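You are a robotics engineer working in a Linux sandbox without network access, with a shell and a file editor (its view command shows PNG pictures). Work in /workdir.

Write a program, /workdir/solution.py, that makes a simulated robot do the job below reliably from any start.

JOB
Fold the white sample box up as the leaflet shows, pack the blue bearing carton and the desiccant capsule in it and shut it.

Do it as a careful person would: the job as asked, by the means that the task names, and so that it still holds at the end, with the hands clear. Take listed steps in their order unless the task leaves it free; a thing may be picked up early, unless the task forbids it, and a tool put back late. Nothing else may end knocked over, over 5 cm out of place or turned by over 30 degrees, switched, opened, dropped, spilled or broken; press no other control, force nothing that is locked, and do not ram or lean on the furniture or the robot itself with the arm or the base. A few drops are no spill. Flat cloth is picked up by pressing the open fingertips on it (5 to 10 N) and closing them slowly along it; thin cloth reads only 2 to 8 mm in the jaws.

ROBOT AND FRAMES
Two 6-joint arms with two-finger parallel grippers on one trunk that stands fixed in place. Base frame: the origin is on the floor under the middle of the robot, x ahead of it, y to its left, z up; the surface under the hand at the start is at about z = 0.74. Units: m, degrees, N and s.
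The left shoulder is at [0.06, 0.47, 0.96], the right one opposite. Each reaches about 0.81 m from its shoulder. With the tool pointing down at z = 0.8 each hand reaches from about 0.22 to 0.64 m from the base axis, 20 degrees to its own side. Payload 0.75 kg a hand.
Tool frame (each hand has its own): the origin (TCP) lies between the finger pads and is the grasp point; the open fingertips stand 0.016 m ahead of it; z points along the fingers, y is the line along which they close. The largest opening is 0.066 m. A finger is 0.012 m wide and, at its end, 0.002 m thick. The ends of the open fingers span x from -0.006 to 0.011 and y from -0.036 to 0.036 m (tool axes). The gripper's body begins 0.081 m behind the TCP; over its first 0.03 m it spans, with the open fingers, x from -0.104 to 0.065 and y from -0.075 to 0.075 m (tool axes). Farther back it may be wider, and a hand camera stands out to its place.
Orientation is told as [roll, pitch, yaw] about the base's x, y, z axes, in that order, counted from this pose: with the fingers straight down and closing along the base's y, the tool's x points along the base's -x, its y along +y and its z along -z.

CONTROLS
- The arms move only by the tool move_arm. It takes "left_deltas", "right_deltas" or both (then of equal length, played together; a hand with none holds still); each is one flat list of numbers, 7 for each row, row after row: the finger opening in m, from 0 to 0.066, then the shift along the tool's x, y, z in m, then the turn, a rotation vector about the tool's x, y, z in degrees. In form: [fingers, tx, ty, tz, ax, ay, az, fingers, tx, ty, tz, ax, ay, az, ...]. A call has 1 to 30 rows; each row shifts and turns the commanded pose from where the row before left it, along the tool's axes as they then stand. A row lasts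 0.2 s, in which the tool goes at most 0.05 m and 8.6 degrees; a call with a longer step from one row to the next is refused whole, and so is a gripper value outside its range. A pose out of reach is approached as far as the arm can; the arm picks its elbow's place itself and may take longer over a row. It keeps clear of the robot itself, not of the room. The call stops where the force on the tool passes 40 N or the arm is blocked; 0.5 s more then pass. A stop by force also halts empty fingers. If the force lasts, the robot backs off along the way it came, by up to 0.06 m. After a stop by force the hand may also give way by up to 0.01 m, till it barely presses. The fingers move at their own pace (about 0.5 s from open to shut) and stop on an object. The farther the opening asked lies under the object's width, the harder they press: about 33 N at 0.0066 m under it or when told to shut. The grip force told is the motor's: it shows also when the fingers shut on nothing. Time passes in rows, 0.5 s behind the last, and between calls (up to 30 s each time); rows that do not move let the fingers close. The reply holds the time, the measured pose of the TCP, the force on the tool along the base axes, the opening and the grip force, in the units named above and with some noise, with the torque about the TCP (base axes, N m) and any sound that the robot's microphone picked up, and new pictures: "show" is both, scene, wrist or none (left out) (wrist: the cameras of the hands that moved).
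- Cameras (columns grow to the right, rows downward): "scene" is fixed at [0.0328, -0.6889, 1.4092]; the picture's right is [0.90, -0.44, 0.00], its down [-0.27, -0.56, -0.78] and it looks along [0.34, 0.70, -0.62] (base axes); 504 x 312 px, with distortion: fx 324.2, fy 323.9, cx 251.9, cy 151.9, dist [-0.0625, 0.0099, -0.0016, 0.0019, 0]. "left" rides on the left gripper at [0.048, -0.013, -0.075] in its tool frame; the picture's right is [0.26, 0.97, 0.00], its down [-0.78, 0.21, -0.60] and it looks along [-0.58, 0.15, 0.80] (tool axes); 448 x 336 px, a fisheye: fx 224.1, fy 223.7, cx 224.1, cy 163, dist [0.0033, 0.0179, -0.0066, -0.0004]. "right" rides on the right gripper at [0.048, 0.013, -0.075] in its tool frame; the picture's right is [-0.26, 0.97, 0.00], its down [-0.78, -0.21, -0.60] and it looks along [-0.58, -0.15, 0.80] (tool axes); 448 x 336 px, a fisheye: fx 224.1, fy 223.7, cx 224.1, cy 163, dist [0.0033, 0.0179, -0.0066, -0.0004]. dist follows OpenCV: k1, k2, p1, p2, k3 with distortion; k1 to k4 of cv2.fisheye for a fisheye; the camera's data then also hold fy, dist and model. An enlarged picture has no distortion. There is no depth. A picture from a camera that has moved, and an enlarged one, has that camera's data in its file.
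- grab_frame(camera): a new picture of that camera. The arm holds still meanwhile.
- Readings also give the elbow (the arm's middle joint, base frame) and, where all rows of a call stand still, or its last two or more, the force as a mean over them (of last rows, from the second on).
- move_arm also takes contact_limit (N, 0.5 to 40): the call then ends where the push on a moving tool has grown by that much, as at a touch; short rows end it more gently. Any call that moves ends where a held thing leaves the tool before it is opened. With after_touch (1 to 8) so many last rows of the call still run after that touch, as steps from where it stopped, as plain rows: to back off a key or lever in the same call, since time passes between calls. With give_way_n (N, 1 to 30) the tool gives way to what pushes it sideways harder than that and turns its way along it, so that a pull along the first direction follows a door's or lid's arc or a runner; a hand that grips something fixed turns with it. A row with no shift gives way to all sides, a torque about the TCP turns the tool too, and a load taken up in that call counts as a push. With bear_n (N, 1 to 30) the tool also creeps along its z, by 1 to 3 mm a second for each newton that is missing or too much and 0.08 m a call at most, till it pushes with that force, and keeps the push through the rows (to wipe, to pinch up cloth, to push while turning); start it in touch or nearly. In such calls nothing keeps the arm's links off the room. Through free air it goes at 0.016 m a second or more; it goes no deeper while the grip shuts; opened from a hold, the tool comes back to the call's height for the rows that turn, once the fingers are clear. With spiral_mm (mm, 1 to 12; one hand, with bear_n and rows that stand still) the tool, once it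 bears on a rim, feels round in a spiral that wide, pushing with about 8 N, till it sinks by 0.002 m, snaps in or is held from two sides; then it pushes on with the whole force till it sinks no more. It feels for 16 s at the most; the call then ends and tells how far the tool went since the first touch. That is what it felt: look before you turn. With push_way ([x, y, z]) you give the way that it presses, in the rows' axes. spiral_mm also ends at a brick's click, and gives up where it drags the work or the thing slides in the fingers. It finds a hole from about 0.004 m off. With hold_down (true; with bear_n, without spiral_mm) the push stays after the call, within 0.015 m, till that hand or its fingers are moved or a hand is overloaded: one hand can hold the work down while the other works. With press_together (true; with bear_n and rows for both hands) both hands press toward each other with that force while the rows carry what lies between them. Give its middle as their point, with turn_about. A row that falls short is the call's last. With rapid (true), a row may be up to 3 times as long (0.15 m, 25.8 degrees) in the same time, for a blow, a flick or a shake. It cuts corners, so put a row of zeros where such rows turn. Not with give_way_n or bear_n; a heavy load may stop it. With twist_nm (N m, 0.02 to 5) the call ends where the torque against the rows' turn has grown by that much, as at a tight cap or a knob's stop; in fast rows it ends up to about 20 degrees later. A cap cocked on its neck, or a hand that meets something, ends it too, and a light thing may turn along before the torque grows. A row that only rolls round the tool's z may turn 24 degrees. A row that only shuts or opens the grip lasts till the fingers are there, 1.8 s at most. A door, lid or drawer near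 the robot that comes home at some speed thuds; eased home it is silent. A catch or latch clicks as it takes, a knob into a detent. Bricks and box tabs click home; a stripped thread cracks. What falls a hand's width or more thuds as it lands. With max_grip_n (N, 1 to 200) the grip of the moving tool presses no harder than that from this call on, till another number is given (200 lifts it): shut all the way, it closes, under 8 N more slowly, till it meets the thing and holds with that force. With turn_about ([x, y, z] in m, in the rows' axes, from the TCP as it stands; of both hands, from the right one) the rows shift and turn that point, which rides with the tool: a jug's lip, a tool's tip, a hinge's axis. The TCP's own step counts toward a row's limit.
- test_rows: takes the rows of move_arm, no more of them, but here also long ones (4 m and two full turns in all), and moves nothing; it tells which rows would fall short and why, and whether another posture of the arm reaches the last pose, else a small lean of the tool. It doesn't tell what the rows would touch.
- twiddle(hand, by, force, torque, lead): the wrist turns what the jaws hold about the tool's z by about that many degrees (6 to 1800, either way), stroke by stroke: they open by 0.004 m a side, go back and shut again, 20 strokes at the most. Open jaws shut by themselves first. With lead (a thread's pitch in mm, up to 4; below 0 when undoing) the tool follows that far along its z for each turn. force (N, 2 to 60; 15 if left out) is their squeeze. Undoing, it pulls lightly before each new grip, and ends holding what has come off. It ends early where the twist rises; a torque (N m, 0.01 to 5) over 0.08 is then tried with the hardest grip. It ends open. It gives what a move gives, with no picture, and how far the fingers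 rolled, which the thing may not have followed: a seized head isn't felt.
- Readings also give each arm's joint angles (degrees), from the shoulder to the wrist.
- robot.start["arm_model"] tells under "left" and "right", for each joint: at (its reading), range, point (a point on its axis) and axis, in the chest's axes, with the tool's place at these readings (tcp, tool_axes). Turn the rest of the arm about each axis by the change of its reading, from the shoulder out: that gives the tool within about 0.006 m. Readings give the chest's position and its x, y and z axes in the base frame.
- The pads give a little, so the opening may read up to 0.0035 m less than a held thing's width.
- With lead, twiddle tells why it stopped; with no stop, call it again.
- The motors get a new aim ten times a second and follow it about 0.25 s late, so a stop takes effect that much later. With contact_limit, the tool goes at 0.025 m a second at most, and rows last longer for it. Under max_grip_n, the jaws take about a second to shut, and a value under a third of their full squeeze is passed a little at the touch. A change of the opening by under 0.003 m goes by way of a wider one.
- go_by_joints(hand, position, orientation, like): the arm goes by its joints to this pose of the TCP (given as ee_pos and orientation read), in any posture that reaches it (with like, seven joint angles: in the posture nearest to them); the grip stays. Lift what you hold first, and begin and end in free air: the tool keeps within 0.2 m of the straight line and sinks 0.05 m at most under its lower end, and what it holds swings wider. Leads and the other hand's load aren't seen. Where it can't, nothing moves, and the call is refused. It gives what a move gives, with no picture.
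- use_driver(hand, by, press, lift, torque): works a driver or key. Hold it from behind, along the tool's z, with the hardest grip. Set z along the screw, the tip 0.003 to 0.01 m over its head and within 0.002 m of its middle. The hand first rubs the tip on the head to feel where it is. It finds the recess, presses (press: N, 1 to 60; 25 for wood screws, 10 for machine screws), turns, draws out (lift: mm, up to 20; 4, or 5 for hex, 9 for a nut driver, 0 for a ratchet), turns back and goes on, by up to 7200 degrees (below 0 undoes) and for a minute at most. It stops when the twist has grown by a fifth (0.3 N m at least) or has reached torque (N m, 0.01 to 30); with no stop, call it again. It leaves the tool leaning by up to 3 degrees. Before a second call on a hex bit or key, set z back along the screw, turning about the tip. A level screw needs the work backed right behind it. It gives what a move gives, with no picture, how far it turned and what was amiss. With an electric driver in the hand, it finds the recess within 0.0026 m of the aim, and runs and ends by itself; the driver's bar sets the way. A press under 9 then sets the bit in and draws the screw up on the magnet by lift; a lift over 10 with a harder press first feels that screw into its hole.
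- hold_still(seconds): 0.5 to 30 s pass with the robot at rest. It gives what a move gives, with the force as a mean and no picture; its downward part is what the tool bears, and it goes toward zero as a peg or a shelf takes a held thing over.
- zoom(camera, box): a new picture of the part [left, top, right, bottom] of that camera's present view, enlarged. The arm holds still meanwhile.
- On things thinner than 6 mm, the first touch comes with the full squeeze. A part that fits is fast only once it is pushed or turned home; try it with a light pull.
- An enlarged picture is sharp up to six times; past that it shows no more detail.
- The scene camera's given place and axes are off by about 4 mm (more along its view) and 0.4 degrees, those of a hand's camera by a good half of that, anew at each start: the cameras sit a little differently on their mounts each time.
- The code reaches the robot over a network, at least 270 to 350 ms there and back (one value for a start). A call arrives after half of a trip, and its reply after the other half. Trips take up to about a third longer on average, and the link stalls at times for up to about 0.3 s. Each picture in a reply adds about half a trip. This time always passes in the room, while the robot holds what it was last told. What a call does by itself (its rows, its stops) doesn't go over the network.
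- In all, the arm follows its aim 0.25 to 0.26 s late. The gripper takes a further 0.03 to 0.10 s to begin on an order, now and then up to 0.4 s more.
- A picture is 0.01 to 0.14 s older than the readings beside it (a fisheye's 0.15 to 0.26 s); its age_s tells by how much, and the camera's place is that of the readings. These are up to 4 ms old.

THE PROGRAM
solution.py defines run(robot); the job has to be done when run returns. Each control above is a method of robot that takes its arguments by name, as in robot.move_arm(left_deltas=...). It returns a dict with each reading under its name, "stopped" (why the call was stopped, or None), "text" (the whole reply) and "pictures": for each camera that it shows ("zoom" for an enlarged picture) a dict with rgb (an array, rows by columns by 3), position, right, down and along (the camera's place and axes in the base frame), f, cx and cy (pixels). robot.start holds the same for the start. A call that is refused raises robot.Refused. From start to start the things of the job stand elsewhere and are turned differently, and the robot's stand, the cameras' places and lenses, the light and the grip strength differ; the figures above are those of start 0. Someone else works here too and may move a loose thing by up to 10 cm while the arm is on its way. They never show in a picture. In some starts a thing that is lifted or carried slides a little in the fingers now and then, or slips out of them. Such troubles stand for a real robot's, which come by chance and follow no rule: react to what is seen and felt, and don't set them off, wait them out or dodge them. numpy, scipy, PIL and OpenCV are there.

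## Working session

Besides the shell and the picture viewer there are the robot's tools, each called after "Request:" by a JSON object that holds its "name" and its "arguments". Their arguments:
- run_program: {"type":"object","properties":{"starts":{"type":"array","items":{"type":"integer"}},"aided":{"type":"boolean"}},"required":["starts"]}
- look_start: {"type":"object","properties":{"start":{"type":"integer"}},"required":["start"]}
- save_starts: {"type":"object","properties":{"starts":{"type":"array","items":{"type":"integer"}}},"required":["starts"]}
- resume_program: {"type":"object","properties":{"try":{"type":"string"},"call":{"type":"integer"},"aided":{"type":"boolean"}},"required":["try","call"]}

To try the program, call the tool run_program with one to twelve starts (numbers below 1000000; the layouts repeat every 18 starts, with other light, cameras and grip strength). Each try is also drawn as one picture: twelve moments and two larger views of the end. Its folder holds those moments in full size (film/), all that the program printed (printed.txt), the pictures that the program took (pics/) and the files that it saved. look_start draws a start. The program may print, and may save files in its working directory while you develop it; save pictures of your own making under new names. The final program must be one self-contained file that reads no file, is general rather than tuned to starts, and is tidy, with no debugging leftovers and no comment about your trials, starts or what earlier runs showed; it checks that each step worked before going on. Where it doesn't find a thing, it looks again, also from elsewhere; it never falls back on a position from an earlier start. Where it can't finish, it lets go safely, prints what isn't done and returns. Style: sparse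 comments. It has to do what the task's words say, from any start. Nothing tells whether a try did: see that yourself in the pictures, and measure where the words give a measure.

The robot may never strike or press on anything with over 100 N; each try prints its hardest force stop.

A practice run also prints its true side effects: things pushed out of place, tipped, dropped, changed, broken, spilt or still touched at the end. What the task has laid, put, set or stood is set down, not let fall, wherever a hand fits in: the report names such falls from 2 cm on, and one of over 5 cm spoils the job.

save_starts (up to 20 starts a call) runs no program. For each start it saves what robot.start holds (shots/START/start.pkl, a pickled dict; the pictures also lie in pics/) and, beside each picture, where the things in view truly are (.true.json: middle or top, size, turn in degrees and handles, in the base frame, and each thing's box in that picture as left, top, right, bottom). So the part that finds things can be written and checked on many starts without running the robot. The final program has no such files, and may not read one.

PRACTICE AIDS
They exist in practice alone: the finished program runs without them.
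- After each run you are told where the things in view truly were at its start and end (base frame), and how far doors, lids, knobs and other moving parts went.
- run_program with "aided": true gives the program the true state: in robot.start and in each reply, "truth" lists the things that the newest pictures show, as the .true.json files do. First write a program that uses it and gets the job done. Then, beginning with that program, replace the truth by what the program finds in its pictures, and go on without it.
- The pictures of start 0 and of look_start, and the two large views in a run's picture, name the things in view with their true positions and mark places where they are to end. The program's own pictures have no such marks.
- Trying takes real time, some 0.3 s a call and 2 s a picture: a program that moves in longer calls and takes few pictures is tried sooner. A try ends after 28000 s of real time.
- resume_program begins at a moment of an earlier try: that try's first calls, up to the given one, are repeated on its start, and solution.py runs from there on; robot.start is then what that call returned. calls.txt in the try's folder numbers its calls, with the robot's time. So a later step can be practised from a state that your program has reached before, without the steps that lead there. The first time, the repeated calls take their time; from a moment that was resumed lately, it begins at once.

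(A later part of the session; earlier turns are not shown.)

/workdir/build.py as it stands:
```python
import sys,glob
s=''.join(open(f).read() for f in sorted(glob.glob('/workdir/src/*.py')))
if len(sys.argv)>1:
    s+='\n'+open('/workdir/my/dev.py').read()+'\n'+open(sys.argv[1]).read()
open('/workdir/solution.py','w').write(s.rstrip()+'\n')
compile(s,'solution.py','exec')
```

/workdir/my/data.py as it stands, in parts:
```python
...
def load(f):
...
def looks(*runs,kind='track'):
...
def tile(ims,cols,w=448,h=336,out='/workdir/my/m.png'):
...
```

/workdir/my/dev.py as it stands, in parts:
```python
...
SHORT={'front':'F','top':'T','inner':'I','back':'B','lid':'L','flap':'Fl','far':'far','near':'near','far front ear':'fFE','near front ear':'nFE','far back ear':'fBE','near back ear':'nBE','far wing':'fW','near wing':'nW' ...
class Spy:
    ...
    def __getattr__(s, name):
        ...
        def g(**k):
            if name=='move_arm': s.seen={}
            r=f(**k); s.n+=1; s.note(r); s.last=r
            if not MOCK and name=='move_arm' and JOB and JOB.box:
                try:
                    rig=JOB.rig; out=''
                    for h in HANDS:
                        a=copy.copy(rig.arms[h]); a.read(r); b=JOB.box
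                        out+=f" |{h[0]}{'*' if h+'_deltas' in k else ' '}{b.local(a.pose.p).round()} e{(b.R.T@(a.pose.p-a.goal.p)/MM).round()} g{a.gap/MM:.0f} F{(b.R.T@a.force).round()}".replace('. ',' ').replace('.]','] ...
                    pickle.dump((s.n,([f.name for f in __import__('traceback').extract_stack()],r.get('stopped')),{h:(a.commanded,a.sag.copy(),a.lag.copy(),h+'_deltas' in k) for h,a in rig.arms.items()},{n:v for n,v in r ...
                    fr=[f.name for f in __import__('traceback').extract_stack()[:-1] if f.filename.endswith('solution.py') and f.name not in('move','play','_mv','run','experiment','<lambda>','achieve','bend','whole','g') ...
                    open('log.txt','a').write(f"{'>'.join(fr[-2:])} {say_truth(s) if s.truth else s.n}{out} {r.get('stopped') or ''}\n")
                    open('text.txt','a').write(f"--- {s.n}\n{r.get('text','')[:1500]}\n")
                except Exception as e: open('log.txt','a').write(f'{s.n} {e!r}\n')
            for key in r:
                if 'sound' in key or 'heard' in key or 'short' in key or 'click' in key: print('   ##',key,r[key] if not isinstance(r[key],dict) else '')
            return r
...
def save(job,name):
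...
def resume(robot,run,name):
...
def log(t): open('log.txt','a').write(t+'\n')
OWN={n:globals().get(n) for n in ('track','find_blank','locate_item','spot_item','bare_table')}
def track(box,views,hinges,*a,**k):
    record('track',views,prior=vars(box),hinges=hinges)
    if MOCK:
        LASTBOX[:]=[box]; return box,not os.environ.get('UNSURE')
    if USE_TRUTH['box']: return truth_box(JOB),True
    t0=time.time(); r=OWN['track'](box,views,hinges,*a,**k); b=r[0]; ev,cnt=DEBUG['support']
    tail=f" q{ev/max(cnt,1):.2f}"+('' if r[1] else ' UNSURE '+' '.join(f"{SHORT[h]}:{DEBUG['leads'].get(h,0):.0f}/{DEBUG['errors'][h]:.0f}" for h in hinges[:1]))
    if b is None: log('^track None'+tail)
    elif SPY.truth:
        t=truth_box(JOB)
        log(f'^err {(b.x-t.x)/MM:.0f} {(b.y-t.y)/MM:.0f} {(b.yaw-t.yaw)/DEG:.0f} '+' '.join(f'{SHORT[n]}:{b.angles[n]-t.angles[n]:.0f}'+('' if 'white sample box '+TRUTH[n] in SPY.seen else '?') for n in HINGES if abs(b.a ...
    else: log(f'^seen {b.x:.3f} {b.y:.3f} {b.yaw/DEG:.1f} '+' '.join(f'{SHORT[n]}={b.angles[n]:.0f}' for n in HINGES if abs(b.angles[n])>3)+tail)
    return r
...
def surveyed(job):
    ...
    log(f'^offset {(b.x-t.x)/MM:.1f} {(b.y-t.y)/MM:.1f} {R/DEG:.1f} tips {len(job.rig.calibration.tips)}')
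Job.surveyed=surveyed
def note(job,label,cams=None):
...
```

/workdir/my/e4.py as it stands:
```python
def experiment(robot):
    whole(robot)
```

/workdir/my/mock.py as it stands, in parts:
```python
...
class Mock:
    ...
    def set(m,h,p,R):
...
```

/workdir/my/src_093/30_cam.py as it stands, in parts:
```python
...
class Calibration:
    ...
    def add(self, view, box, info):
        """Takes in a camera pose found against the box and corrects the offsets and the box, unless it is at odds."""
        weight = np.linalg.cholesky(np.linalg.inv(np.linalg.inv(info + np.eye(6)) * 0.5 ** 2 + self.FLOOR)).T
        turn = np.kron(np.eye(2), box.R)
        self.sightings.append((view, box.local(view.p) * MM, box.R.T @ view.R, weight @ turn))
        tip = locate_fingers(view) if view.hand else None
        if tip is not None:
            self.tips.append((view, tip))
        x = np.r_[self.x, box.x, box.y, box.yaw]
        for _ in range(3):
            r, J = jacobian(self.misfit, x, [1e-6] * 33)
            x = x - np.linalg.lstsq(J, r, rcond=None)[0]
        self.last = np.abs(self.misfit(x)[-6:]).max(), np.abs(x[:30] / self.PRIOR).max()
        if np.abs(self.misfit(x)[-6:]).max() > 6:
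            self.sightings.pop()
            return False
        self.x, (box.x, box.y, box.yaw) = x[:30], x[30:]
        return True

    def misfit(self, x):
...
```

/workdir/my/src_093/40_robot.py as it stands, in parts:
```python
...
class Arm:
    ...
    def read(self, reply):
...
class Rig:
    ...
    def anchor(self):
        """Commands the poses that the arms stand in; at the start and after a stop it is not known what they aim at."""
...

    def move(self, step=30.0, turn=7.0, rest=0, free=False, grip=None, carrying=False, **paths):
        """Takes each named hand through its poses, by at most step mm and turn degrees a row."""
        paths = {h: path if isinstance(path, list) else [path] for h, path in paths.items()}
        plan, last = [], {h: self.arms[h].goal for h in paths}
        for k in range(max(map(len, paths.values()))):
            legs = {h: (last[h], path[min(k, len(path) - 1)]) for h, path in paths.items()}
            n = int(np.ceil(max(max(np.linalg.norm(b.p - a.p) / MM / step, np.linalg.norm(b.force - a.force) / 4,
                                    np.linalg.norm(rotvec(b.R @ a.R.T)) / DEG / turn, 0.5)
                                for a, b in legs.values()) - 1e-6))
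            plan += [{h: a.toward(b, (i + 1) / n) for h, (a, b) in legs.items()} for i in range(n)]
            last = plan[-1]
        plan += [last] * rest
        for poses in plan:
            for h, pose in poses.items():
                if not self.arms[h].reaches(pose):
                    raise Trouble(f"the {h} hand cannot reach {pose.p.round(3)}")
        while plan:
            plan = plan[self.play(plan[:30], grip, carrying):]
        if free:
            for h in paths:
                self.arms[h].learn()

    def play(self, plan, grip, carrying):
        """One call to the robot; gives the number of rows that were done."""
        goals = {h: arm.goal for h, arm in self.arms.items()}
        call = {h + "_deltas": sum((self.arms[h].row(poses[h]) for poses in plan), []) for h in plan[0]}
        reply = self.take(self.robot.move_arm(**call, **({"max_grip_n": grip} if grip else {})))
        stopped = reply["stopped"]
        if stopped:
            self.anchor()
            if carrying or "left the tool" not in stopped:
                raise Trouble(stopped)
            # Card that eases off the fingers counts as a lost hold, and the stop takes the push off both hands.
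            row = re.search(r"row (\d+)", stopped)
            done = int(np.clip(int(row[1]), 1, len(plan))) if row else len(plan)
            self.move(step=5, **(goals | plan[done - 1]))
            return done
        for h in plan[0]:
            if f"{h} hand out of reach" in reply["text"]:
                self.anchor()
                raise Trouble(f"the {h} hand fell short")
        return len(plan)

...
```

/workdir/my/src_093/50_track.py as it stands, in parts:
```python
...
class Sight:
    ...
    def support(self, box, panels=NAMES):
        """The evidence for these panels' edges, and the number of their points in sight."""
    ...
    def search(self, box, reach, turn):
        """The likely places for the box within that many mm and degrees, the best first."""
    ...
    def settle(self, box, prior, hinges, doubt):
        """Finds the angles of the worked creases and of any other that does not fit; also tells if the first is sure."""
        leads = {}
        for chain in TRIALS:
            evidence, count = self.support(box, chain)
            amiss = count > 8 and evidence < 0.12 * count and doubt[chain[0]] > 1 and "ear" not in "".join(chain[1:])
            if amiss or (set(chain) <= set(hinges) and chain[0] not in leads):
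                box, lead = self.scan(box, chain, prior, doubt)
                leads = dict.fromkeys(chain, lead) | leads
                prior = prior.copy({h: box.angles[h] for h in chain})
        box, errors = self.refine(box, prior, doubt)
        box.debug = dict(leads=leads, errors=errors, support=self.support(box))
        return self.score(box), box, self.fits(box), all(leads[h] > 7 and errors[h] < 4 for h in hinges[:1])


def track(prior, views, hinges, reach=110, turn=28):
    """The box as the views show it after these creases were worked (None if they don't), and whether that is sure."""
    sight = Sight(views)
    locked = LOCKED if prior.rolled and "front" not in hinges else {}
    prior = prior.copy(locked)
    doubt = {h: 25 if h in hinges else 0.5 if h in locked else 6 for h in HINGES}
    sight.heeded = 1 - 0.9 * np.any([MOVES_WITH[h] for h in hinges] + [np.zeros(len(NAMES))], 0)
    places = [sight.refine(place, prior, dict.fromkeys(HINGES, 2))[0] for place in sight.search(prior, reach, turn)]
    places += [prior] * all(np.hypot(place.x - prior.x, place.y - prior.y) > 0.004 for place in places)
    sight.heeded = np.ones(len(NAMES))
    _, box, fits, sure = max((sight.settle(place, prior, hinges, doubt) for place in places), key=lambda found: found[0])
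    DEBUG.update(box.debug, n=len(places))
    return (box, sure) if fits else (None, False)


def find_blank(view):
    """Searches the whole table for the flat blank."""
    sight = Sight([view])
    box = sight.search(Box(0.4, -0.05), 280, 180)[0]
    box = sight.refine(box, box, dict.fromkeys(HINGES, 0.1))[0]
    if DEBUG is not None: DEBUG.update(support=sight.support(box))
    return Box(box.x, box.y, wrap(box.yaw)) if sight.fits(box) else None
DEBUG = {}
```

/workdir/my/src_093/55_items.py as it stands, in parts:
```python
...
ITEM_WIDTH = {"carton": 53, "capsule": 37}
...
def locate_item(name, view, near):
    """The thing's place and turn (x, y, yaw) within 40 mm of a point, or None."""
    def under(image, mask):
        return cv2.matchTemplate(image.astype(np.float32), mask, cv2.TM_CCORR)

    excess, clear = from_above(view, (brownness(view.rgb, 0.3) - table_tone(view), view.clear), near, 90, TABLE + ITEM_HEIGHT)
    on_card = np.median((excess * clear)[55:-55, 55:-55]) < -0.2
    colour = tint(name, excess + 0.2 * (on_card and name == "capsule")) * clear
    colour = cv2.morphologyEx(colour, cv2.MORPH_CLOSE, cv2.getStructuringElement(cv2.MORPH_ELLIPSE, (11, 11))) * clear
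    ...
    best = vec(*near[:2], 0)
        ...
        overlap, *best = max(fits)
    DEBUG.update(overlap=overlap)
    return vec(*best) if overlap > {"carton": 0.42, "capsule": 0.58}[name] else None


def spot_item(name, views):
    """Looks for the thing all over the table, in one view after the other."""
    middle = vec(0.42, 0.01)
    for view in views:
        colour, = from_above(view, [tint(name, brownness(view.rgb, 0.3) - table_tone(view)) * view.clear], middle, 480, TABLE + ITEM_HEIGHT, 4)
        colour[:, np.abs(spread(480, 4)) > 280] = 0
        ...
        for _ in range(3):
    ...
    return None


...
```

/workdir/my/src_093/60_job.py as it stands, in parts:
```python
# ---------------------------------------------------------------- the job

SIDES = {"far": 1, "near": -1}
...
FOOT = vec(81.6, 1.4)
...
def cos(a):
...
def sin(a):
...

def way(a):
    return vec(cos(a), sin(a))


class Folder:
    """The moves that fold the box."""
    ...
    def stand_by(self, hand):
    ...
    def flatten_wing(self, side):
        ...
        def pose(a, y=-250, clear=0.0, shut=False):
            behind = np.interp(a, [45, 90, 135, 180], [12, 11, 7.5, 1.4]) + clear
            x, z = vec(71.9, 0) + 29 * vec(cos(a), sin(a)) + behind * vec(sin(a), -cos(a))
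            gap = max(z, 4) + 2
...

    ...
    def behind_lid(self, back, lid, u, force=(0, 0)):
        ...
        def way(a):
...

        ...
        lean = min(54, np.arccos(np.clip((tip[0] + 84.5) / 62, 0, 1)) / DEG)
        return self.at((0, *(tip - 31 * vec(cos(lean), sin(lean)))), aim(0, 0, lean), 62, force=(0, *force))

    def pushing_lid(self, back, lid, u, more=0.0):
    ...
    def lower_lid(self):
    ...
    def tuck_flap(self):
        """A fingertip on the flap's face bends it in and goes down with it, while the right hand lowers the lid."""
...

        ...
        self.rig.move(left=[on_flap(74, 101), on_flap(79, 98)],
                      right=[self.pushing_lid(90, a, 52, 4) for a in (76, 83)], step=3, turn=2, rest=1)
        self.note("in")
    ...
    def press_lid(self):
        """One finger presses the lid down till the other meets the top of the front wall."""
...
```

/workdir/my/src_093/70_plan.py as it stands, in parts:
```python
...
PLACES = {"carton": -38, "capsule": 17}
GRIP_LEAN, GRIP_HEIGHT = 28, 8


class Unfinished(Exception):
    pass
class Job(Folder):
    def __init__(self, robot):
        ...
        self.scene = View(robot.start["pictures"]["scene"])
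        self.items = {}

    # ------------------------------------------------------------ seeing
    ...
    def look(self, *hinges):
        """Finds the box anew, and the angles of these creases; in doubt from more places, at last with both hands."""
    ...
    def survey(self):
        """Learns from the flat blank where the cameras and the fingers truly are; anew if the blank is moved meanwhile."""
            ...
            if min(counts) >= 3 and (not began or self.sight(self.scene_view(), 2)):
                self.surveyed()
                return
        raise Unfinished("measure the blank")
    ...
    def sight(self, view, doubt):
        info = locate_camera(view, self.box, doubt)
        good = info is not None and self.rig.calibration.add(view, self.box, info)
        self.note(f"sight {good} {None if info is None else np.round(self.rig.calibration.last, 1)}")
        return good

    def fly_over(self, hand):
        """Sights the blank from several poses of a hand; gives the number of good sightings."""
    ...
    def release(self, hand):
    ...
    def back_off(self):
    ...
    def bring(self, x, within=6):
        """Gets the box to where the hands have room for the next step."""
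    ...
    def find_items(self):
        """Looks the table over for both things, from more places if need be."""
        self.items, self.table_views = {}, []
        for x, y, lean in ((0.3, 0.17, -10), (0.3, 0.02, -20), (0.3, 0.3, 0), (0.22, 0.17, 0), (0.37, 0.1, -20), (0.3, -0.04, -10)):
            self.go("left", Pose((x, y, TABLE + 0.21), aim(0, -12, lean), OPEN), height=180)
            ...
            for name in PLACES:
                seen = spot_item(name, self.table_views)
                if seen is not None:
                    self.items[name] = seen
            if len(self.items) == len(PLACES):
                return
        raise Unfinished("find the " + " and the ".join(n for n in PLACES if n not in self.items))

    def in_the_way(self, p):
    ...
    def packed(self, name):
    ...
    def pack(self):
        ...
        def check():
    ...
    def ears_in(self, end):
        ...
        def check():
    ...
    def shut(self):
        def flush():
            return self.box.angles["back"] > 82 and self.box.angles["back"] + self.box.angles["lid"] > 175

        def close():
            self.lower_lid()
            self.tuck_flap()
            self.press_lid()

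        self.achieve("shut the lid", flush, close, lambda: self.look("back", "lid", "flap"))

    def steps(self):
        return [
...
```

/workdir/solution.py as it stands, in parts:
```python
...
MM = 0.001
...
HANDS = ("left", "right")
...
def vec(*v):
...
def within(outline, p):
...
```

```bash
cd /workdir; python3 - <<'E'
import re
def edit(f,*pairs):
    s=open(f).read()
    for a,b in pairs:
        assert a in s,(f,a)
        s=s.replace(a,b)
    s=re.sub(r'\n *self\.note\(.*\)(?=\n)','',s)
    open(f,'w').write(s)
edit('src/30_cam.py',("        self.last = np.abs(self.misfit(x)[-6:]).max(), np.abs(x[:30] / self.PRIOR).max()\n",""))
edit('src/40_robot.py',("free=False, grip=None, carrying","free=False, carrying"),("plan[:30], grip, carrying","plan[:30], carrying"),
     ("def play(self, plan, grip, carrying)","def play(self, plan, carrying)"),(''', **({"max_grip_n": grip} if grip else {})''',''))
edit('src/50_track.py',("        box.debug = dict(leads=leads, errors=errors, support=self.support(box))\n",""),
     ("    DEBUG.update(box.debug, n=len(places))\n",""),("    if DEBUG is not None: DEBUG.update(support=sight.support(box))\n",""),("DEBUG = {}\n",""))
edit('src/55_items.py',("    DEBUG.update(overlap=overlap)\n",""),
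('''def spot_item(name, views):
    """Looks for the thing all over the table, in one view after the other."""
    middle = vec(0.42, 0.01)
    for view in views:
''','''def spot_item(name, views, last=None):
    """Looks for the thing where it last was and all over the table, in one view after the other."""
    middle = vec(0.42, 0.01)
    for view in views:
        found = None if last is None else locate_item(name, view, last)
        if found is not None:
            return found
'''))
edit('src/60_job.py',
('''        def way(a):
            return vec(-cos(a), sin(a))

        tip = vec(-81.6, 1.4) + 49.1 * way(back) + u * way(back + lid) + 1.4 * way(back + lid - 90)
''','''        tip = (FOOT + 49.1 * way(back) + u * way(back + lid) + 1.4 * way(back + lid - 90)) * (-1, 1)
'''),("(tip - 31 * vec(cos(lean), sin(lean)))","(tip - 31 * way(lean))"),
("vec(71.9, 0) + 29 * vec(cos(a), sin(a)) + behind * vec(sin(a), -cos(a))","vec(71.9, 0) + 29 * way(a) + behind * way(a - 90)"),
("right=[self.pushing_lid(90, a, 52, 4) for a in (76, 83)]","right=[self.pushing_lid(90, a, 52, more) for a, more in ((76, 4), (80, 3))]"),
("# ---------------------------------------------------------------- the job\n","\n\n# ---------------------------------------------------------------- folding\n"))
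edit('src/70_plan.py',("                self.surveyed()\n",""),
('''        good = info is not None and self.rig.calibration.add(view, self.box, info)
''',''),("        return good\n\n    def fly_over","        return info is not None and self.rig.calibration.add(view, self.box, info)\n\n    def fly_over"),
("        self.items = {}\n","        self.items, self.table_views = {}, []\n"),
('''        self.items, self.table_views = {}, []
        for x, y, lean''','''        missing, self.table_views = set(PLACES), []
        for x, y, lean'''),
('''                seen = spot_item(name, self.table_views)
                if seen is not None:
                    self.items[name] = seen
            if len(self.items) == len(PLACES):
                return
        raise Unfinished("find the " + " and the ".join(n for n in PLACES if n not in self.items))
''','''                seen = spot_item(name, self.table_views, self.items.get(name))
                if seen is not None:
                    self.items[name] = seen
                    missing.discard(name)
            if not missing:
                return
        # A thing that was felt to its place in the box and shows nowhere else is hidden by the walls or by glare.
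        for name in missing:
            if not (name in self.items and self.box.rolled and self.packed(name)):
                raise Unfinished(f"find the {name}")
'''),
('''        def flush():
            return self.box.angles["back"] > 82 and self.box.angles["back"] + self.box.angles["lid"] > 175

        def close():
            self.lower_lid()
            self.tuck_flap()
            self.press_lid()

        self.achieve("shut the lid", flush, close, lambda: self.look("back", "lid", "flap"))
''','''        def within(gap):
            angles = self.box.angles
            return angles["back"] > 80 and angles["back"] + angles["lid"] > 180 - gap and angles["flap"] > 70

        def close():
            if not within(13):
                self.lower_lid()
                self.tuck_flap()
            self.press_lid()

        self.achieve("shut the lid", lambda: within(3), close, lambda: self.look("back", "lid", "flap"), enough=lambda: within(5))
'''))
s=open('src/70_plan.py').read()
a=s.index('    def steps(self)')
s=s[:a]+'''    # ------------------------------------------------------------ the whole

    def steps(self):
        return [
            ("measure the blank", self.survey),
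            ("make room on the table", self.clear_table),
            ("slide the blank between the hands", lambda: (self.look(), self.bring(0.345, 15), self.survey())),
            ("raise the sides", self.sides_up),
            ("fold the front ears in", lambda: (self.bring(0.345), self.ears_in("front"))),
            ("raise the front wall", self.front_up),
            ("roll the front wall", self.front_rolled),
            ("fold the back ears in", lambda: (self.bring(0.353), self.ears_in("back"))),
            ("raise the back wall", self.back_up),
            ("fold the lid's wings and flap", self.lid_folded),
            ("pack the carton and the capsule", lambda: (self.release("left"), self.pack())),
            ("shut the box", self.shut),
        ]

    def persist(self, what, step):
        """Takes a step up again from a new look if a move between its tries goes wrong."""
        for again in range(3):
            try:
                if again and self.box:
                    self.look()
                return step()
            except (Trouble, self.rig.robot.Refused) as trouble:
                print(f"trying to {what}: {trouble}")
                self.rig.anchor()
                self.back_off()
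        raise Unfinished(what)

    def withdraw(self):
        for hand in HANDS:
            try:
                self.release(hand)
                self.stand_by(hand)
            except (Trouble, self.rig.robot.Refused):
                self.back_off()


def run(robot):
    job = Job(robot)
    steps = job.steps()
    try:
        while steps:
            job.persist(*steps[0])
            steps.pop(0)
        print("The box is folded, packed and shut.")
    except Unfinished as failure:
        print(f"Could not {failure}. Not done: {'; '.join(what for what, _ in steps)}.")
    job.withdraw()
'''
s=s.replace('''GRIP_LEAN, GRIP_HEIGHT = 28, 8
''','''GRIP_LEAN, GRIP_HEIGHT = 28, 8
SURVEY = [(-20, 50, 160, 0, 0, 20), (-50, 100, 130, 50, -10, 10), (-20, 30, 130, -30, 15, 25),
          (10, 20, 110, 60, -25, 25), (-20, 100, 140, 20, 22, -5)]
''')
open('src/70_plan.py','w').write(s)

d=open('my/dev.py').read()
d=d.replace('''b=r[0]; ev,cnt=DEBUG['support']
    tail=f" q{ev/max(cnt,1):.2f}"+('' if r[1] else ' UNSURE '+' '.join(f"{SHORT[h]}:{DEBUG['leads'].get(h,0):.0f}/{DEBUG['errors'][h]:.0f}" for h in hinges[:1]))''','''b=r[0]; ev,cnt=getattr(b,'support',(0,1))
    tail=f" q{ev/max(cnt,1):.2f}"+('' if r[1] else ' UNSURE')''')
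a=d.index('Job.surveyed=surveyed')
d=d[:a]+'''def after(cls,name,f):
    own=getattr(cls,name)
    def g(self,*a,**k):
        r=own(self,*a,**k); f(self,r,*a); return r
    setattr(cls,name,g)
after(Job,'survey',lambda job,r:surveyed(job))
after(Job,'sight',lambda job,r,*a:log(f'^sight {r}'))
after(Sight,'fits',lambda s,r,box:setattr(box,'support',s.support(box)))
OWN['achieve']=Job.achieve
def achieve(job,what,done,act,check,*a,**k): return OWN['achieve'](job,what,done,act,lambda:(check(),log('^after '+what)),*a,**k)
Job.achieve=achieve
STAGES=['survey','clear','place','sides','front ears','front','rolled','back ears','back','lid','packed','shut']
def whole(robot,run=None,after=None,until=None):
    global SPY,JOB
    if run: job=resume(robot,run,after)[0]
    else: SPY=Spy(robot); JOB=job=Job(SPY)
    try:
        for n,(what,f) in list(zip(STAGES,job.steps()))[STAGES.index(after)+1 if run else 0:STAGES.index(until)+1 if until else None]:
            job.persist(what,f); save(job,n)
        print('DONE')
    finally:
        if not until: job.withdraw()
'''
d=d.replace("'achieve','bend','whole','g')","'achieve','bend','whole','g','persist')")
open('my/dev.py','w').write(d)
E
python3 build.py; python3 -m pyflakes solution.py 2>&1 | head; grep -n "DEBUG\|note(" solution.py; python3 build.py my/e4.py; UNSURE=1 NOBOX=1 LIM=5 LX=.4925 python3 my/mock.py 11 | cut -c1-200 | tail -8
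cat > my/t11.py <<'E'
exec(open('/workdir/my/data.py').read())
for d in looks(*sys.argv[1:],kind='spot'):
    out=[]
    for n in ITEM_WIDTH:
        t=d['items'][n]; r=[spot_item(n,[v],t+vec(.004,-.003,0)) for v in d['views']]
        out.append(n+f' {t[:2]} '+' '.join('None' if x is None else f'{np.linalg.norm((x-t)[:2])/MM:.0f}' for x in r))
    print(name(d),' | '.join(out))
E
OMP_NUM_THREADS=1 python3 my/t11.py 088 093
```

```text
python3.13: No module named pyflakes
  ! crease_top:1357<front_rolled:1802<persist:1858 joint=3(left q2)
DONE
clock 1184
088.11:10 carton [0.44 0.19] 2 0 | capsule [0.53 0.19] 2 1
088.11:13 carton [ 0.36 -0.11] 8 None | capsule [0.53 0.19] 1 1
088.11:16 carton [ 0.36 -0.11] 9 None | capsule [ 0.35 -0.06] None None
093.3:01 carton [0.42 0.31] None None | capsule [0.25 0.35] 3 None
093.3:04 carton [0.42 0.31] None None None None | capsule [0.25 0.35] None 3 None None
093.3:08 carton [0.42 0.31] 1 None None None None None | capsule [0.25 0.35] 3 None 3 None None None
093.3:42 carton [0.42 0.31] None None | capsule [0.25 0.35] 3 None
093.3:45 carton [0.42 0.31] None None None None | capsule [0.25 0.35] None 3 None None
093.3:49 carton [0.42 0.31] 3 None None None None None | capsule [0.25 0.35] 4 None 3 None None None
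093.3:54 carton [0.38 0.31] None None | capsule [0.25 0.35] 3 None
093.3:56 carton [0.38 0.31] None None None None | capsule [0.25 0.35] None 3 None None
093.3:58 carton [0.38 0.31] 3 None None None None None | capsule [0.25 0.35] 3 None 3 None None None
093.3:63 carton [ 0.36 -0.12] 2 6 | capsule [0.25 0.35] 3 None
093.3:68 carton [ 0.36 -0.12] None 9 | capsule [ 0.36 -0.06] 4 4
093.6:01 carton [0.34 0.16] 1 None | capsule [0.44 0.16] 1 None
093.6:05 carton [0.34 0.16] 1 None | capsule [0.43 0.19] 1 None
093.6:09 carton [0.52 0.19] 2 None | capsule [0.43 0.19] 1 None
093.6:45 carton [0.52 0.19] 4 None | capsule [0.43 0.19] 2 None
093.6:50 carton [ 0.35 -0.11] 0 7 | capsule [0.43 0.19] 2 None
093.6:55 carton [ 0.35 -0.11] 40 6 | capsule [ 0.36 -0.06] 1 None
```

```bash
cd /workdir; cat > my/t12.py <<'E'
exec(open('/workdir/my/data.py').read())
ims=[]
for f in ['093_start6/look_055','088_start11/look_016','093_start3/look_068','093_start3/look_042']:
    d=load(f'/workdir/runs/{f}.pkl'); ims.append((f,d['views'][0].rgb))
for f in ['093_start6/look_054','093_start3/look_067']:
    d=load(f'/workdir/runs/{f}.pkl'); ims.append((f+d['kind'],d['views'][1].rgb))
tile(ims,3)
E
python3 my/t12.py
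```

```text
(no output)
```

View /workdir/my/m.png

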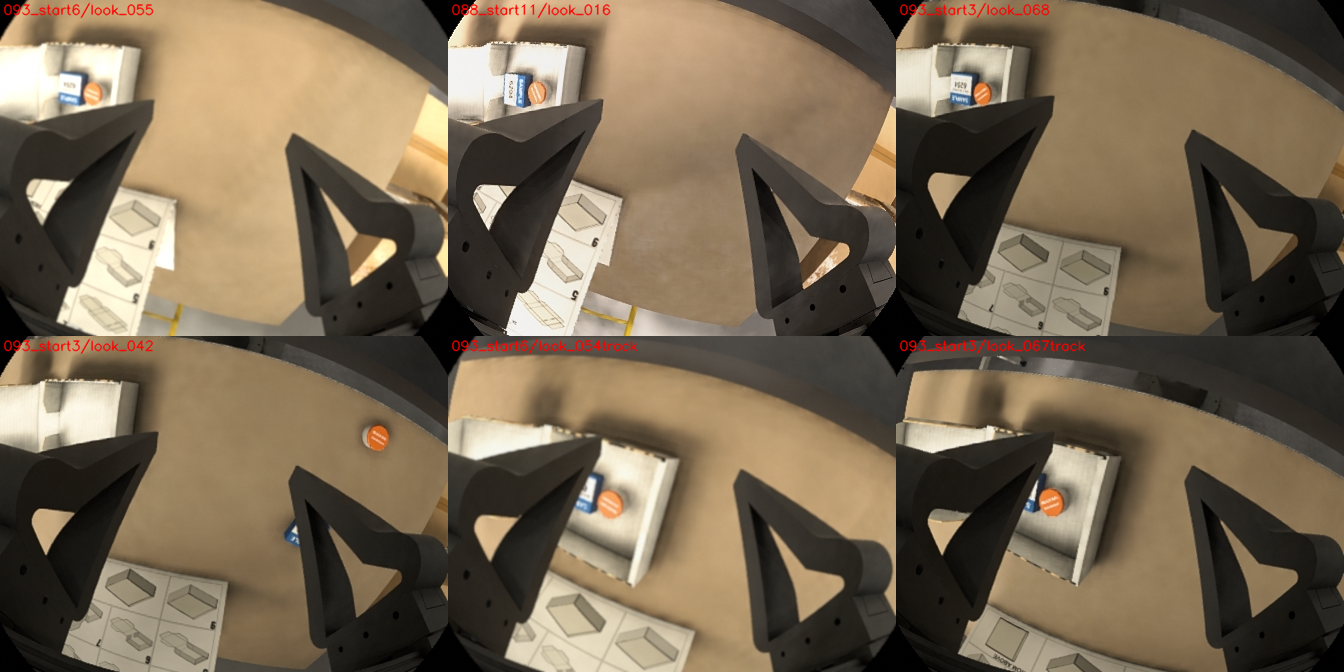

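```bash
cd /workdir; python3 - <<'E'
s=open('src/55_items.py').read()
s=s.replace('''        if found is not None:
            return found
        colour,''','''        if found is not None and np.linalg.norm((found - last)[:2]) < 0.012:
            return found
        colour,''')
open('src/55_items.py','w').write(s)
E
cat > my/brief.py <<'E'
# anomalies of the newest N runs
import sys,re,glob,os,collections
for d in sorted(glob.glob('/workdir/runs/*'),key=os.path.getmtime)[-int(sys.argv[1]):]:
    L=[l.strip() for l in open(d+'/log.txt')]; cnt=collections.Counter(); notes=[]; last=''; worst=0; q=1; ck=[]; rest={}
    for l in L:
        if l.startswith('^after'):
            cnt[l[7:]]+=1; rest[l[7:]]=last
        elif l.startswith('CHECK'): ck.append(l[11:].replace(' call','').replace(' ','_',l.count(' ')-3))
        elif l.startswith('^err'):
            v=l.split(); worst=max(worst,abs(int(v[1])),abs(int(v[2]))); q=min(q,float(re.search(r'q([\d.-]+)',l)[1]))
            big=[x for x in v[4:] if ':' in x and not x.endswith('?') and abs(int(x.split(':')[1]))>(5 if x[0] in 'Fn' and 'E' not in x or x.startswith('far') else 9)]
            if big or 'UNSURE' in l: notes.append(re.search(r'\[(\d+)',last)[1]+':'+','.join(big)+'U'*('UNSURE' in l))
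        elif l.startswith('^track') or l=='^sight False': notes.append((re.search(r'\[(\d+)',last) or '??')[1]+l)
        elif l.startswith('^offset'): notes.append(l[1:11]+'..'+l[-3:])
        elif not l.startswith('^'):
            last=l
            if 'stopped' in l: notes.append('STOP '+l.split()[0].split('>')[-1]+l.split()[1].split('|')[0]+(' FORCE' if 'force' in l else ' lost' if 'left the' in l else l[-80:]))
    print('==',os.path.basename(d),' '.join(ck)); print('   repeats:',{k:v for k,v in cnt.items() if v>1},f'| worst {worst} mm, q>={q}'); print('  ',' | '.join(notes))
    def g(step,*ks): return ' '.join((re.search(rf' ({k}=\S+)',rest.get(step,'')) or [0,'-'])[1] for k in ks)
    print('  ',g('raise the near side','far','near'),g('crease the top of the front wall','F','T','I'),g('fold the flap','B','L','Fl','fW','nW'),'END',' '.join(x for x in last.split('|l')[0].split() if re.match(r'(B|L|Fl|.W|T|I)=',x)))
E
python3 my/brief.py 2; python3 build.py my/e4.py
```

```text
Traceback (most recent call last):
  File "/workdir/my/brief.py", line 11, in <module>
    big=[x for x in v[4:] if ':' in x and not x.endswith('?') and abs(int(x.split(':')[1]))>(5 if x[0] in 'Fn' and 'E' not in x or x.startswith('far') else 9)]
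                                                                      ~~~^^^^^^^^^^^^^^^^^
ValueError: invalid literal for int() with base 10: '33/4'
```

Request:
{"name": "run_program", "arguments": {"starts": [0,1,2], "aided": true}}

```text
start 0: the program ran to its end; ended at 1023 s after 405 calls; force stops 0; side effects: none; picture: runs/094_start0/film.png
truly, at the start (base frame, m): white sample box middle [0.343, -0.057, 0.741], turned 166.0 degrees; blue bearing carton middle [0.365, 0.347, 0.75], turned 60.0 degrees; white sample box inside top [0.343, -0.059, 0.743], turned 166.0 degrees; desiccant capsule middle [0.341, 0.203, 0.75], turned 69.0 degrees; white sample box right side middle [0.245, -0.033, 0.741], turned to -0.0 degrees (shut 90.0, open 0.0); white sample box right front ear middle [0.271, 0.071, 0.741], turned to -0.0 degrees (shut 90.0, open 0.0); white sample box front wall middle [0.369, 0.046, 0.741], turned to -0.0 degrees (shut 90.0, open 0.0); white sample box wall top middle [0.376, 0.073, 0.741], turned to -0.0 degrees (shut 90.0, open 0.0); white sample box right back ear middle [0.219, -0.135, 0.741], turned to 0.0 degrees (shut 90.0, open 0.0); white sample box back wall middle [0.317, -0.161, 0.741], turned to -0.0 degrees (shut 90.0, open 0.0); white sample box inner wall middle [0.383, 0.099, 0.741], turned to 0.0 degrees (shut 90.0, open 0.0); white sample box left side middle [0.441, -0.082, 0.741], turned to -0.0 degrees (shut 90.0, open 0.0); white sample box left front ear middle [0.467, 0.022, 0.741], turned to -0.0 degrees (shut 90.0, open 0.0); white sample box left back ear middle [0.415, -0.185, 0.741], turned to 0.0 degrees (shut 90.0, open 0.0); white sample box right lid wing middle [0.204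, -0.239, 0.741], turned to 0.0 degrees (shut 90.0, open 0.0); white sample box lid middle [0.293, -0.259, 0.741], turned to 0.0 degrees (shut 90.0, open 0.0)
truly, at the end (base frame, m): white sample box middle [0.36, -0.08, 0.741], turned 179.0 degrees; white sample box inside top [0.36, -0.081, 0.743], turned 179.0 degrees; white sample box back wall middle [0.359, -0.162, 0.766], turned to 87.4 degrees (shut 90.0, open 0.0); white sample box lid middle [0.36, -0.087, 0.79], turned to 92.7 degrees (shut 90.0, open 0.0); white sample box right lid wing middle [0.287, -0.083, 0.771], turned to 87.7 degrees (shut 90.0, open 0.0); white sample box right side middle [0.283, -0.079, 0.766], turned to 89.2 degrees (shut 90.0, open 0.0); white sample box left side middle [0.437, -0.08, 0.766], turned to 89.2 degrees (shut 90.0, open 0.0); white sample box wall top middle [0.361, -0.001, 0.791], turned to 88.9 degrees (shut 90.0, open 0.0); leaflet middle [0.604, -0.22, 0.873], turned -100.0 degrees; white sample box lid flap middle [0.361, -0.009, 0.77], turned to 86.9 degrees (shut 90.0, open 0.0); white sample box right front ear middle [0.313, -0.001, 0.766], turned to 89.6 degrees (shut 90.0, open 0.0); white sample box inner wall middle [0.361, -0.005, 0.766], turned to 90.2 degrees (shut 90.0, open 0.0); white sample box front wall middle [0.361, 0.002, 0.766], turned to 89.4 degrees (shut 90.0, open 0.0)
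truly, parts that move: white sample box right side turns from 90 (shut) to 0 (open) degrees: -0 at the start, -0.1 to 160.8 on the way, 89.2 at the end; white sample box right front ear turns from 90 (shut) to 0 (open) degrees: -0 at the start, -77 to 171.3 on the way, 89.6 at the end; white sample box front wall turns from 90 (shut) to 0 (open) degrees: -0 at the start, -0.2 to 90.6 on the way, 89.4 at the end; white sample box wall top turns from 90 (shut) to 0 (open) degrees: -0 at the start, -0.5 to 97.4 on the way, 88.9 at the end; white sample box right back ear turns from 90 (shut) to 0 (open) degrees: 0 at the start, -76.9 to 170.7 on the way, 89.4 at the end; white sample box back wall turns from 90 (shut) to 0 (open) degrees: -0 at the start, -0.1 to 90.5 on the way, 87.4 at the end; white sample box inner wall turns from 90 (shut) to 0 (open) degrees: 0 at the start, 0 to 110 on the way, 90.2 at the end; white sample box left side turns from 90 (shut) to 0 (open) degrees: -0 at the start, -0 to 149.5 on the way, 89.2 at the end
   ## heard click, click
DONE

start 1: the program ran to its end; ended at 960 s after 371 calls; force stops 0; side effects: none; picture: runs/094_start1/film.png
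truly, at the start (base frame, m): white sample box middle [0.351, -0.089, 0.741], turned -172.0 degrees; blue bearing carton middle [0.442, 0.104, 0.75], turned -62.0 degrees; white sample box inside top [0.352, -0.091, 0.743], turned -172.0 degrees; desiccant capsule middle [0.291, 0.199, 0.75], turned -21.0 degrees; white sample box right side middle [0.251, -0.102, 0.741], turned to -0.0 degrees (shut 90.0, open 0.0); white sample box back wall middle [0.366, -0.194, 0.741], turned to -0.0 degrees (shut 90.0, open 0.0); white sample box front wall middle [0.337, 0.017, 0.741], turned to -0.0 degrees (shut 90.0, open 0.0); white sample box left side middle [0.452, -0.075, 0.741], turned to -0.0 degrees (shut 90.0, open 0.0); white sample box right back ear middle [0.265, -0.207, 0.741], turned to 0.0 degrees (shut 90.0, open 0.0); white sample box wall top middle [0.334, 0.044, 0.741], turned to -0.0 degrees (shut 90.0, open 0.0); white sample box right front ear middle [0.237, 0.004, 0.741], turned to -0.0 degrees (shut 90.0, open 0.0); white sample box left back ear middle [0.466, -0.18, 0.741], turned to 0.0 degrees (shut 90.0, open 0.0); white sample box left front ear middle [0.437, 0.031, 0.741], turned to -0.0 degrees (shut 90.0, open 0.0); white sample box inner wall middle [0.33, 0.071, 0.741], turned to 0.0 degrees (shut 90.0, open 0.0); white sample box lid middle [0.379, -0.294, 0.741], turned to 0.0 degrees (shut 90.0, open 0.0); white sample box right lid wing middle [0.289, -0.31, 0.741], turned to 0.0 degrees (shut 90.0, open 0.0)
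truly, at the end (base frame, m): white sample box middle [0.35, -0.077, 0.741], turned -178.0 degrees; white sample box inside top [0.35, -0.078, 0.743], turned -178.0 degrees; white sample box back wall middle [0.352, -0.159, 0.766], turned to 87.5 degrees (shut 90.0, open 0.0); white sample box lid middle [0.35, -0.084, 0.789], turned to 93.4 degrees (shut 90.0, open 0.0); white sample box right lid wing middle [0.278, -0.083, 0.77], turned to 91.8 degrees (shut 90.0, open 0.0); white sample box right side middle [0.273, -0.079, 0.766], turned to 89.4 degrees (shut 90.0, open 0.0); white sample box left side middle [0.427, -0.075, 0.766], turned to 89.4 degrees (shut 90.0, open 0.0); white sample box wall top middle [0.348, 0.002, 0.791], turned to 89.8 degrees (shut 90.0, open 0.0); white sample box front wall middle [0.348, 0.005, 0.766], turned to 89.4 degrees (shut 90.0, open 0.0); white sample box lid flap middle [0.348, -0.007, 0.768], turned to 86.2 degrees (shut 90.0, open 0.0); white sample box right front ear middle [0.3, 0.0, 0.766], turned to 89.6 degrees (shut 90.0, open 0.0); white sample box inner wall middle [0.348, -0.002, 0.766], turned to 89.4 degrees (shut 90.0, open 0.0); leaflet middle [0.669, -0.115, 0.873], turned -78.0 degrees
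truly, parts that move: white sample box right side turns from 90 (shut) to 0 (open) degrees: -0 at the start, -0.1 to 153.6 on the way, 89.4 at the end; white sample box back wall turns from 90 (shut) to 0 (open) degrees: -0 at the start, -0 to 90.5 on the way, 87.5 at the end; white sample box front wall turns from 90 (shut) to 0 (open) degrees: -0 at the start, -0.1 to 91.9 on the way, 89.4 at the end; white sample box left side turns from 90 (shut) to 0 (open) degrees: -0 at the start, -0 to 148 on the way, 89.4 at the end; white sample box right back ear turns from 90 (shut) to 0 (open) degrees: 0 at the start, -50.3 to 170.7 on the way, 89.4 at the end; white sample box wall top turns from 90 (shut) to 0 (open) degrees: -0 at the start, -0.6 to 98.7 on the way, 89.8 at the end; white sample box right front ear turns from 90 (shut) to 0 (open) degrees: -0 at the start, -50.4 to 171.9 on the way, 89.6 at the end; white sample box left back ear turns from 90 (shut) to 0 (open) degrees: 0 at the start, -31 to 168.5 on the way, 89.4 at the end
   ## heard click, click
DONE

start 2: the program ran to its end; ended at 650 s after 289 calls; force stops 6, the hardest at 40 N; side effects: none; picture: runs/094_start2/film.png
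truly, at the start (base frame, m): white sample box middle [0.443, -0.219, 0.741], turned -149.0 degrees; blue bearing carton middle [0.44, 0.159, 0.75], turned 68.0 degrees; white sample box inside top [0.443, -0.221, 0.743], turned -149.0 degrees; desiccant capsule middle [0.557, 0.073, 0.75], turned -76.0 degrees; white sample box right side middle [0.356, -0.272, 0.741], turned to -0.0 degrees (shut 90.0, open 0.0); white sample box right front ear middle [0.3, -0.18, 0.741], turned to -0.0 degrees (shut 90.0, open 0.0); white sample box front wall middle [0.387, -0.129, 0.741], turned to -0.0 degrees (shut 90.0, open 0.0); white sample box right back ear middle [0.412, -0.362, 0.741], turned to 0.0 degrees (shut 90.0, open 0.0); white sample box wall top middle [0.372, -0.105, 0.741], turned to -0.0 degrees (shut 90.0, open 0.0); white sample box inner wall middle [0.358, -0.081, 0.741], turned to 0.0 degrees (shut 90.0, open 0.0); white sample box back wall middle [0.498, -0.31, 0.741], turned to -0.0 degrees (shut 90.0, open 0.0); white sample box left front ear middle [0.473, -0.075, 0.741], turned to -0.0 degrees (shut 90.0, open 0.0); white sample box left side middle [0.529, -0.166, 0.741], turned to -0.0 degrees (shut 90.0, open 0.0); white sample box right lid wing middle [0.475, -0.446, 0.741], turned to 0.0 degrees (shut 90.0, open 0.0); white sample box left back ear middle [0.584, -0.257, 0.741], turned to 0.0 degrees (shut 90.0, open 0.0); white sample box lid middle [0.551, -0.396, 0.741], turned to 0.0 degrees (shut 90.0, open 0.0)
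truly, at the end (base frame, m): white sample box middle [0.324, -0.073, 0.742], turned 179.0 degrees; blue bearing carton middle [0.43, 0.188, 0.75], turned 89.0 degrees; white sample box inside top [0.324, -0.075, 0.744], turned 179.0 degrees; desiccant capsule middle [0.519, 0.184, 0.75], turned -96.0 degrees; white sample box lid middle [0.32, -0.28, 0.742], turned to 0.2 degrees (shut 90.0, open 0.0); white sample box right lid wing middle [0.229, -0.282, 0.742], turned to 0.1 degrees (shut 90.0, open 0.0); white sample box back wall middle [0.322, -0.18, 0.742], turned to 0.1 degrees (shut 90.0, open 0.0); white sample box lid flap middle [0.318, -0.377, 0.742], turned to 0.0 degrees (shut 90.0, open 0.0); white sample box left lid wing middle [0.411, -0.285, 0.742], turned to 0.4 degrees (shut 90.0, open 0.0); white sample box right back ear middle [0.222, -0.177, 0.736], turned to 1.4 degrees (shut 90.0, open 0.0); white sample box left back ear middle [0.423, -0.181, 0.742], turned to 0.3 degrees (shut 90.0, open 0.0); white sample box inner wall middle [0.327, 0.088, 0.742], turned to 1.2 degrees (shut 90.0, open 0.0); white sample box wall top middle [0.327, 0.061, 0.742], turned to 0.5 degrees (shut 90.0, open 0.0); white sample box right side middle [0.224, -0.071, 0.736], turned to -15.5 degrees (shut 90.0, open 0.0); white sample box left side middle [0.425, -0.075, 0.742], turned to 0.4 degrees (shut 90.0, open 0.0); white sample box front wall middle [0.326, 0.033, 0.742], turned to -1.4 degrees (shut 90.0, open 0.0)
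truly, parts that move: white sample box right side turns from 90 (shut) to 0 (open) degrees: -0 at the start, -52.5 to 0.1 on the way, -15.5 at the end; white sample box right front ear turns from 90 (shut) to 0 (open) degrees: -0 at the start, -0 to 2.6 on the way, 1.1 at the end; white sample box front wall turns from 90 (shut) to 0 (open) degrees: -0 at the start, -2 to 1.3 on the way, -1.4 at the end; white sample box right back ear turns from 90 (shut) to 0 (open) degrees: 0 at the start, 0 to 2.7 on the way, 1.4 at the end; white sample box wall top turns from 90 (shut) to 0 (open) degrees: -0 at the start, -0.7 to 0.7 on the way, 0.5 at the end; white sample box inner wall turns from 90 (shut) to 0 (open) degrees: 0 at the start, 0 to 1.2 on the way, 1.2 at the end; white sample box back wall turns from 90 (shut) to 0 (open) degrees: -0 at the start, -1.8 to 0.3 on the way, 0.1 at the end; white sample box left front ear turns from 90 (shut) to 0 (open) degrees: -0 at the start, -0.1 to 2.3 on the way, 0.7 at the end
trying to slide the box into place: stopped in row 2 (right hand): the force on the tool passed its limit at 40 N (the readings are from after the stop); the commanded pose is now the measured one
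trying to slide the box into place: stopped in row 3 (right hand): the force on the tool passed its limit at 40 N (the readings are from after the stop); the commanded pose is now the measured one
trying to slide the box into place: stopped in row 4 (right hand): the force on the tool passed its limit at 40 N (the readings are from after the stop); the commanded pose is now the measured one
trying to slide the box into place: stopped in row 4 (right hand): the force on the tool passed its limit at 40 N (the readings are from after the stop); the commanded pose is now the measured one
trying to slide the box into place: stopped in row 3 (right hand): the force on the tool passed its limit at 40 N (the readings are from after the stop); the commanded pose is now the measured one
trying to slide the box into place: stopped in row 3 (right hand): the force on the tool passed its limit at 40 N (the readings are from after the stop); the commanded pose is now the measured one
achieve:1601 < achieve:2067 < bring:1623 < <lambda>:1755 < achieve:1595 < achieve:2067 < bend:1607 < sides_up:1755 < persist:1858 < whole:2076 < experiment:2082 < run:1979 Unfinished('slide the box into place')
```

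```bash
cd /workdir; python3 my/brief.py 3
```

```text
== 094_start2 survey 31 clear 55 place 118
   repeats: {'slide the box into place': 11, 'crease the near side': 4} | worst 1 mm, q>=0.46
   13^sight False | offset 6.4.. 10 | 113^sight False | offset 2.7.. 11 | STOP drag[136 FORCE | STOP drag[222 FORCE | STOP drag[236 FORCE | STOP drag[250 FORCE | STOP drag[264 FORCE | STOP drag[278 FORCE
   - - - - - - - - - - END I=1
== 094_start1 survey 33 clear 57 place 105 sides 170 front_ears 199 front 232 rolled 252 back_ears 267 back 283 lid 318 packed 352 shut 369
   repeats: {'slide the box into place': 3, 'lift the front edge': 2} | worst 2 mm, q>=0.36
   offset 4.4.. 12 | 100^sight False | offset 4.0.. 12
   far=83 near=84 F=27 T=51 I=8 B=20 L=12? Fl=52 fW=92? nW=93 END T=90 I=89 B=88 L=93 Fl=86 fW=91 nW=92
== 094_start0 survey 36 clear 62 place 109 sides 191 front_ears 220 front 246 rolled 271 back_ears 295 back 311 lid 346 packed 386 shut 403
   repeats: {'slide the box into place': 5} | worst 3 mm, q>=0.34
   offset -0... 12 | offset -0... 12 | 119:U | 251:U
   far=85 near=86 F=26 T=49 I=23 B=20 L=11? Fl=56 fW=93? nW=87 END T=89 I=90 B=87 L=93 Fl=87 fW=92 nW=88
```

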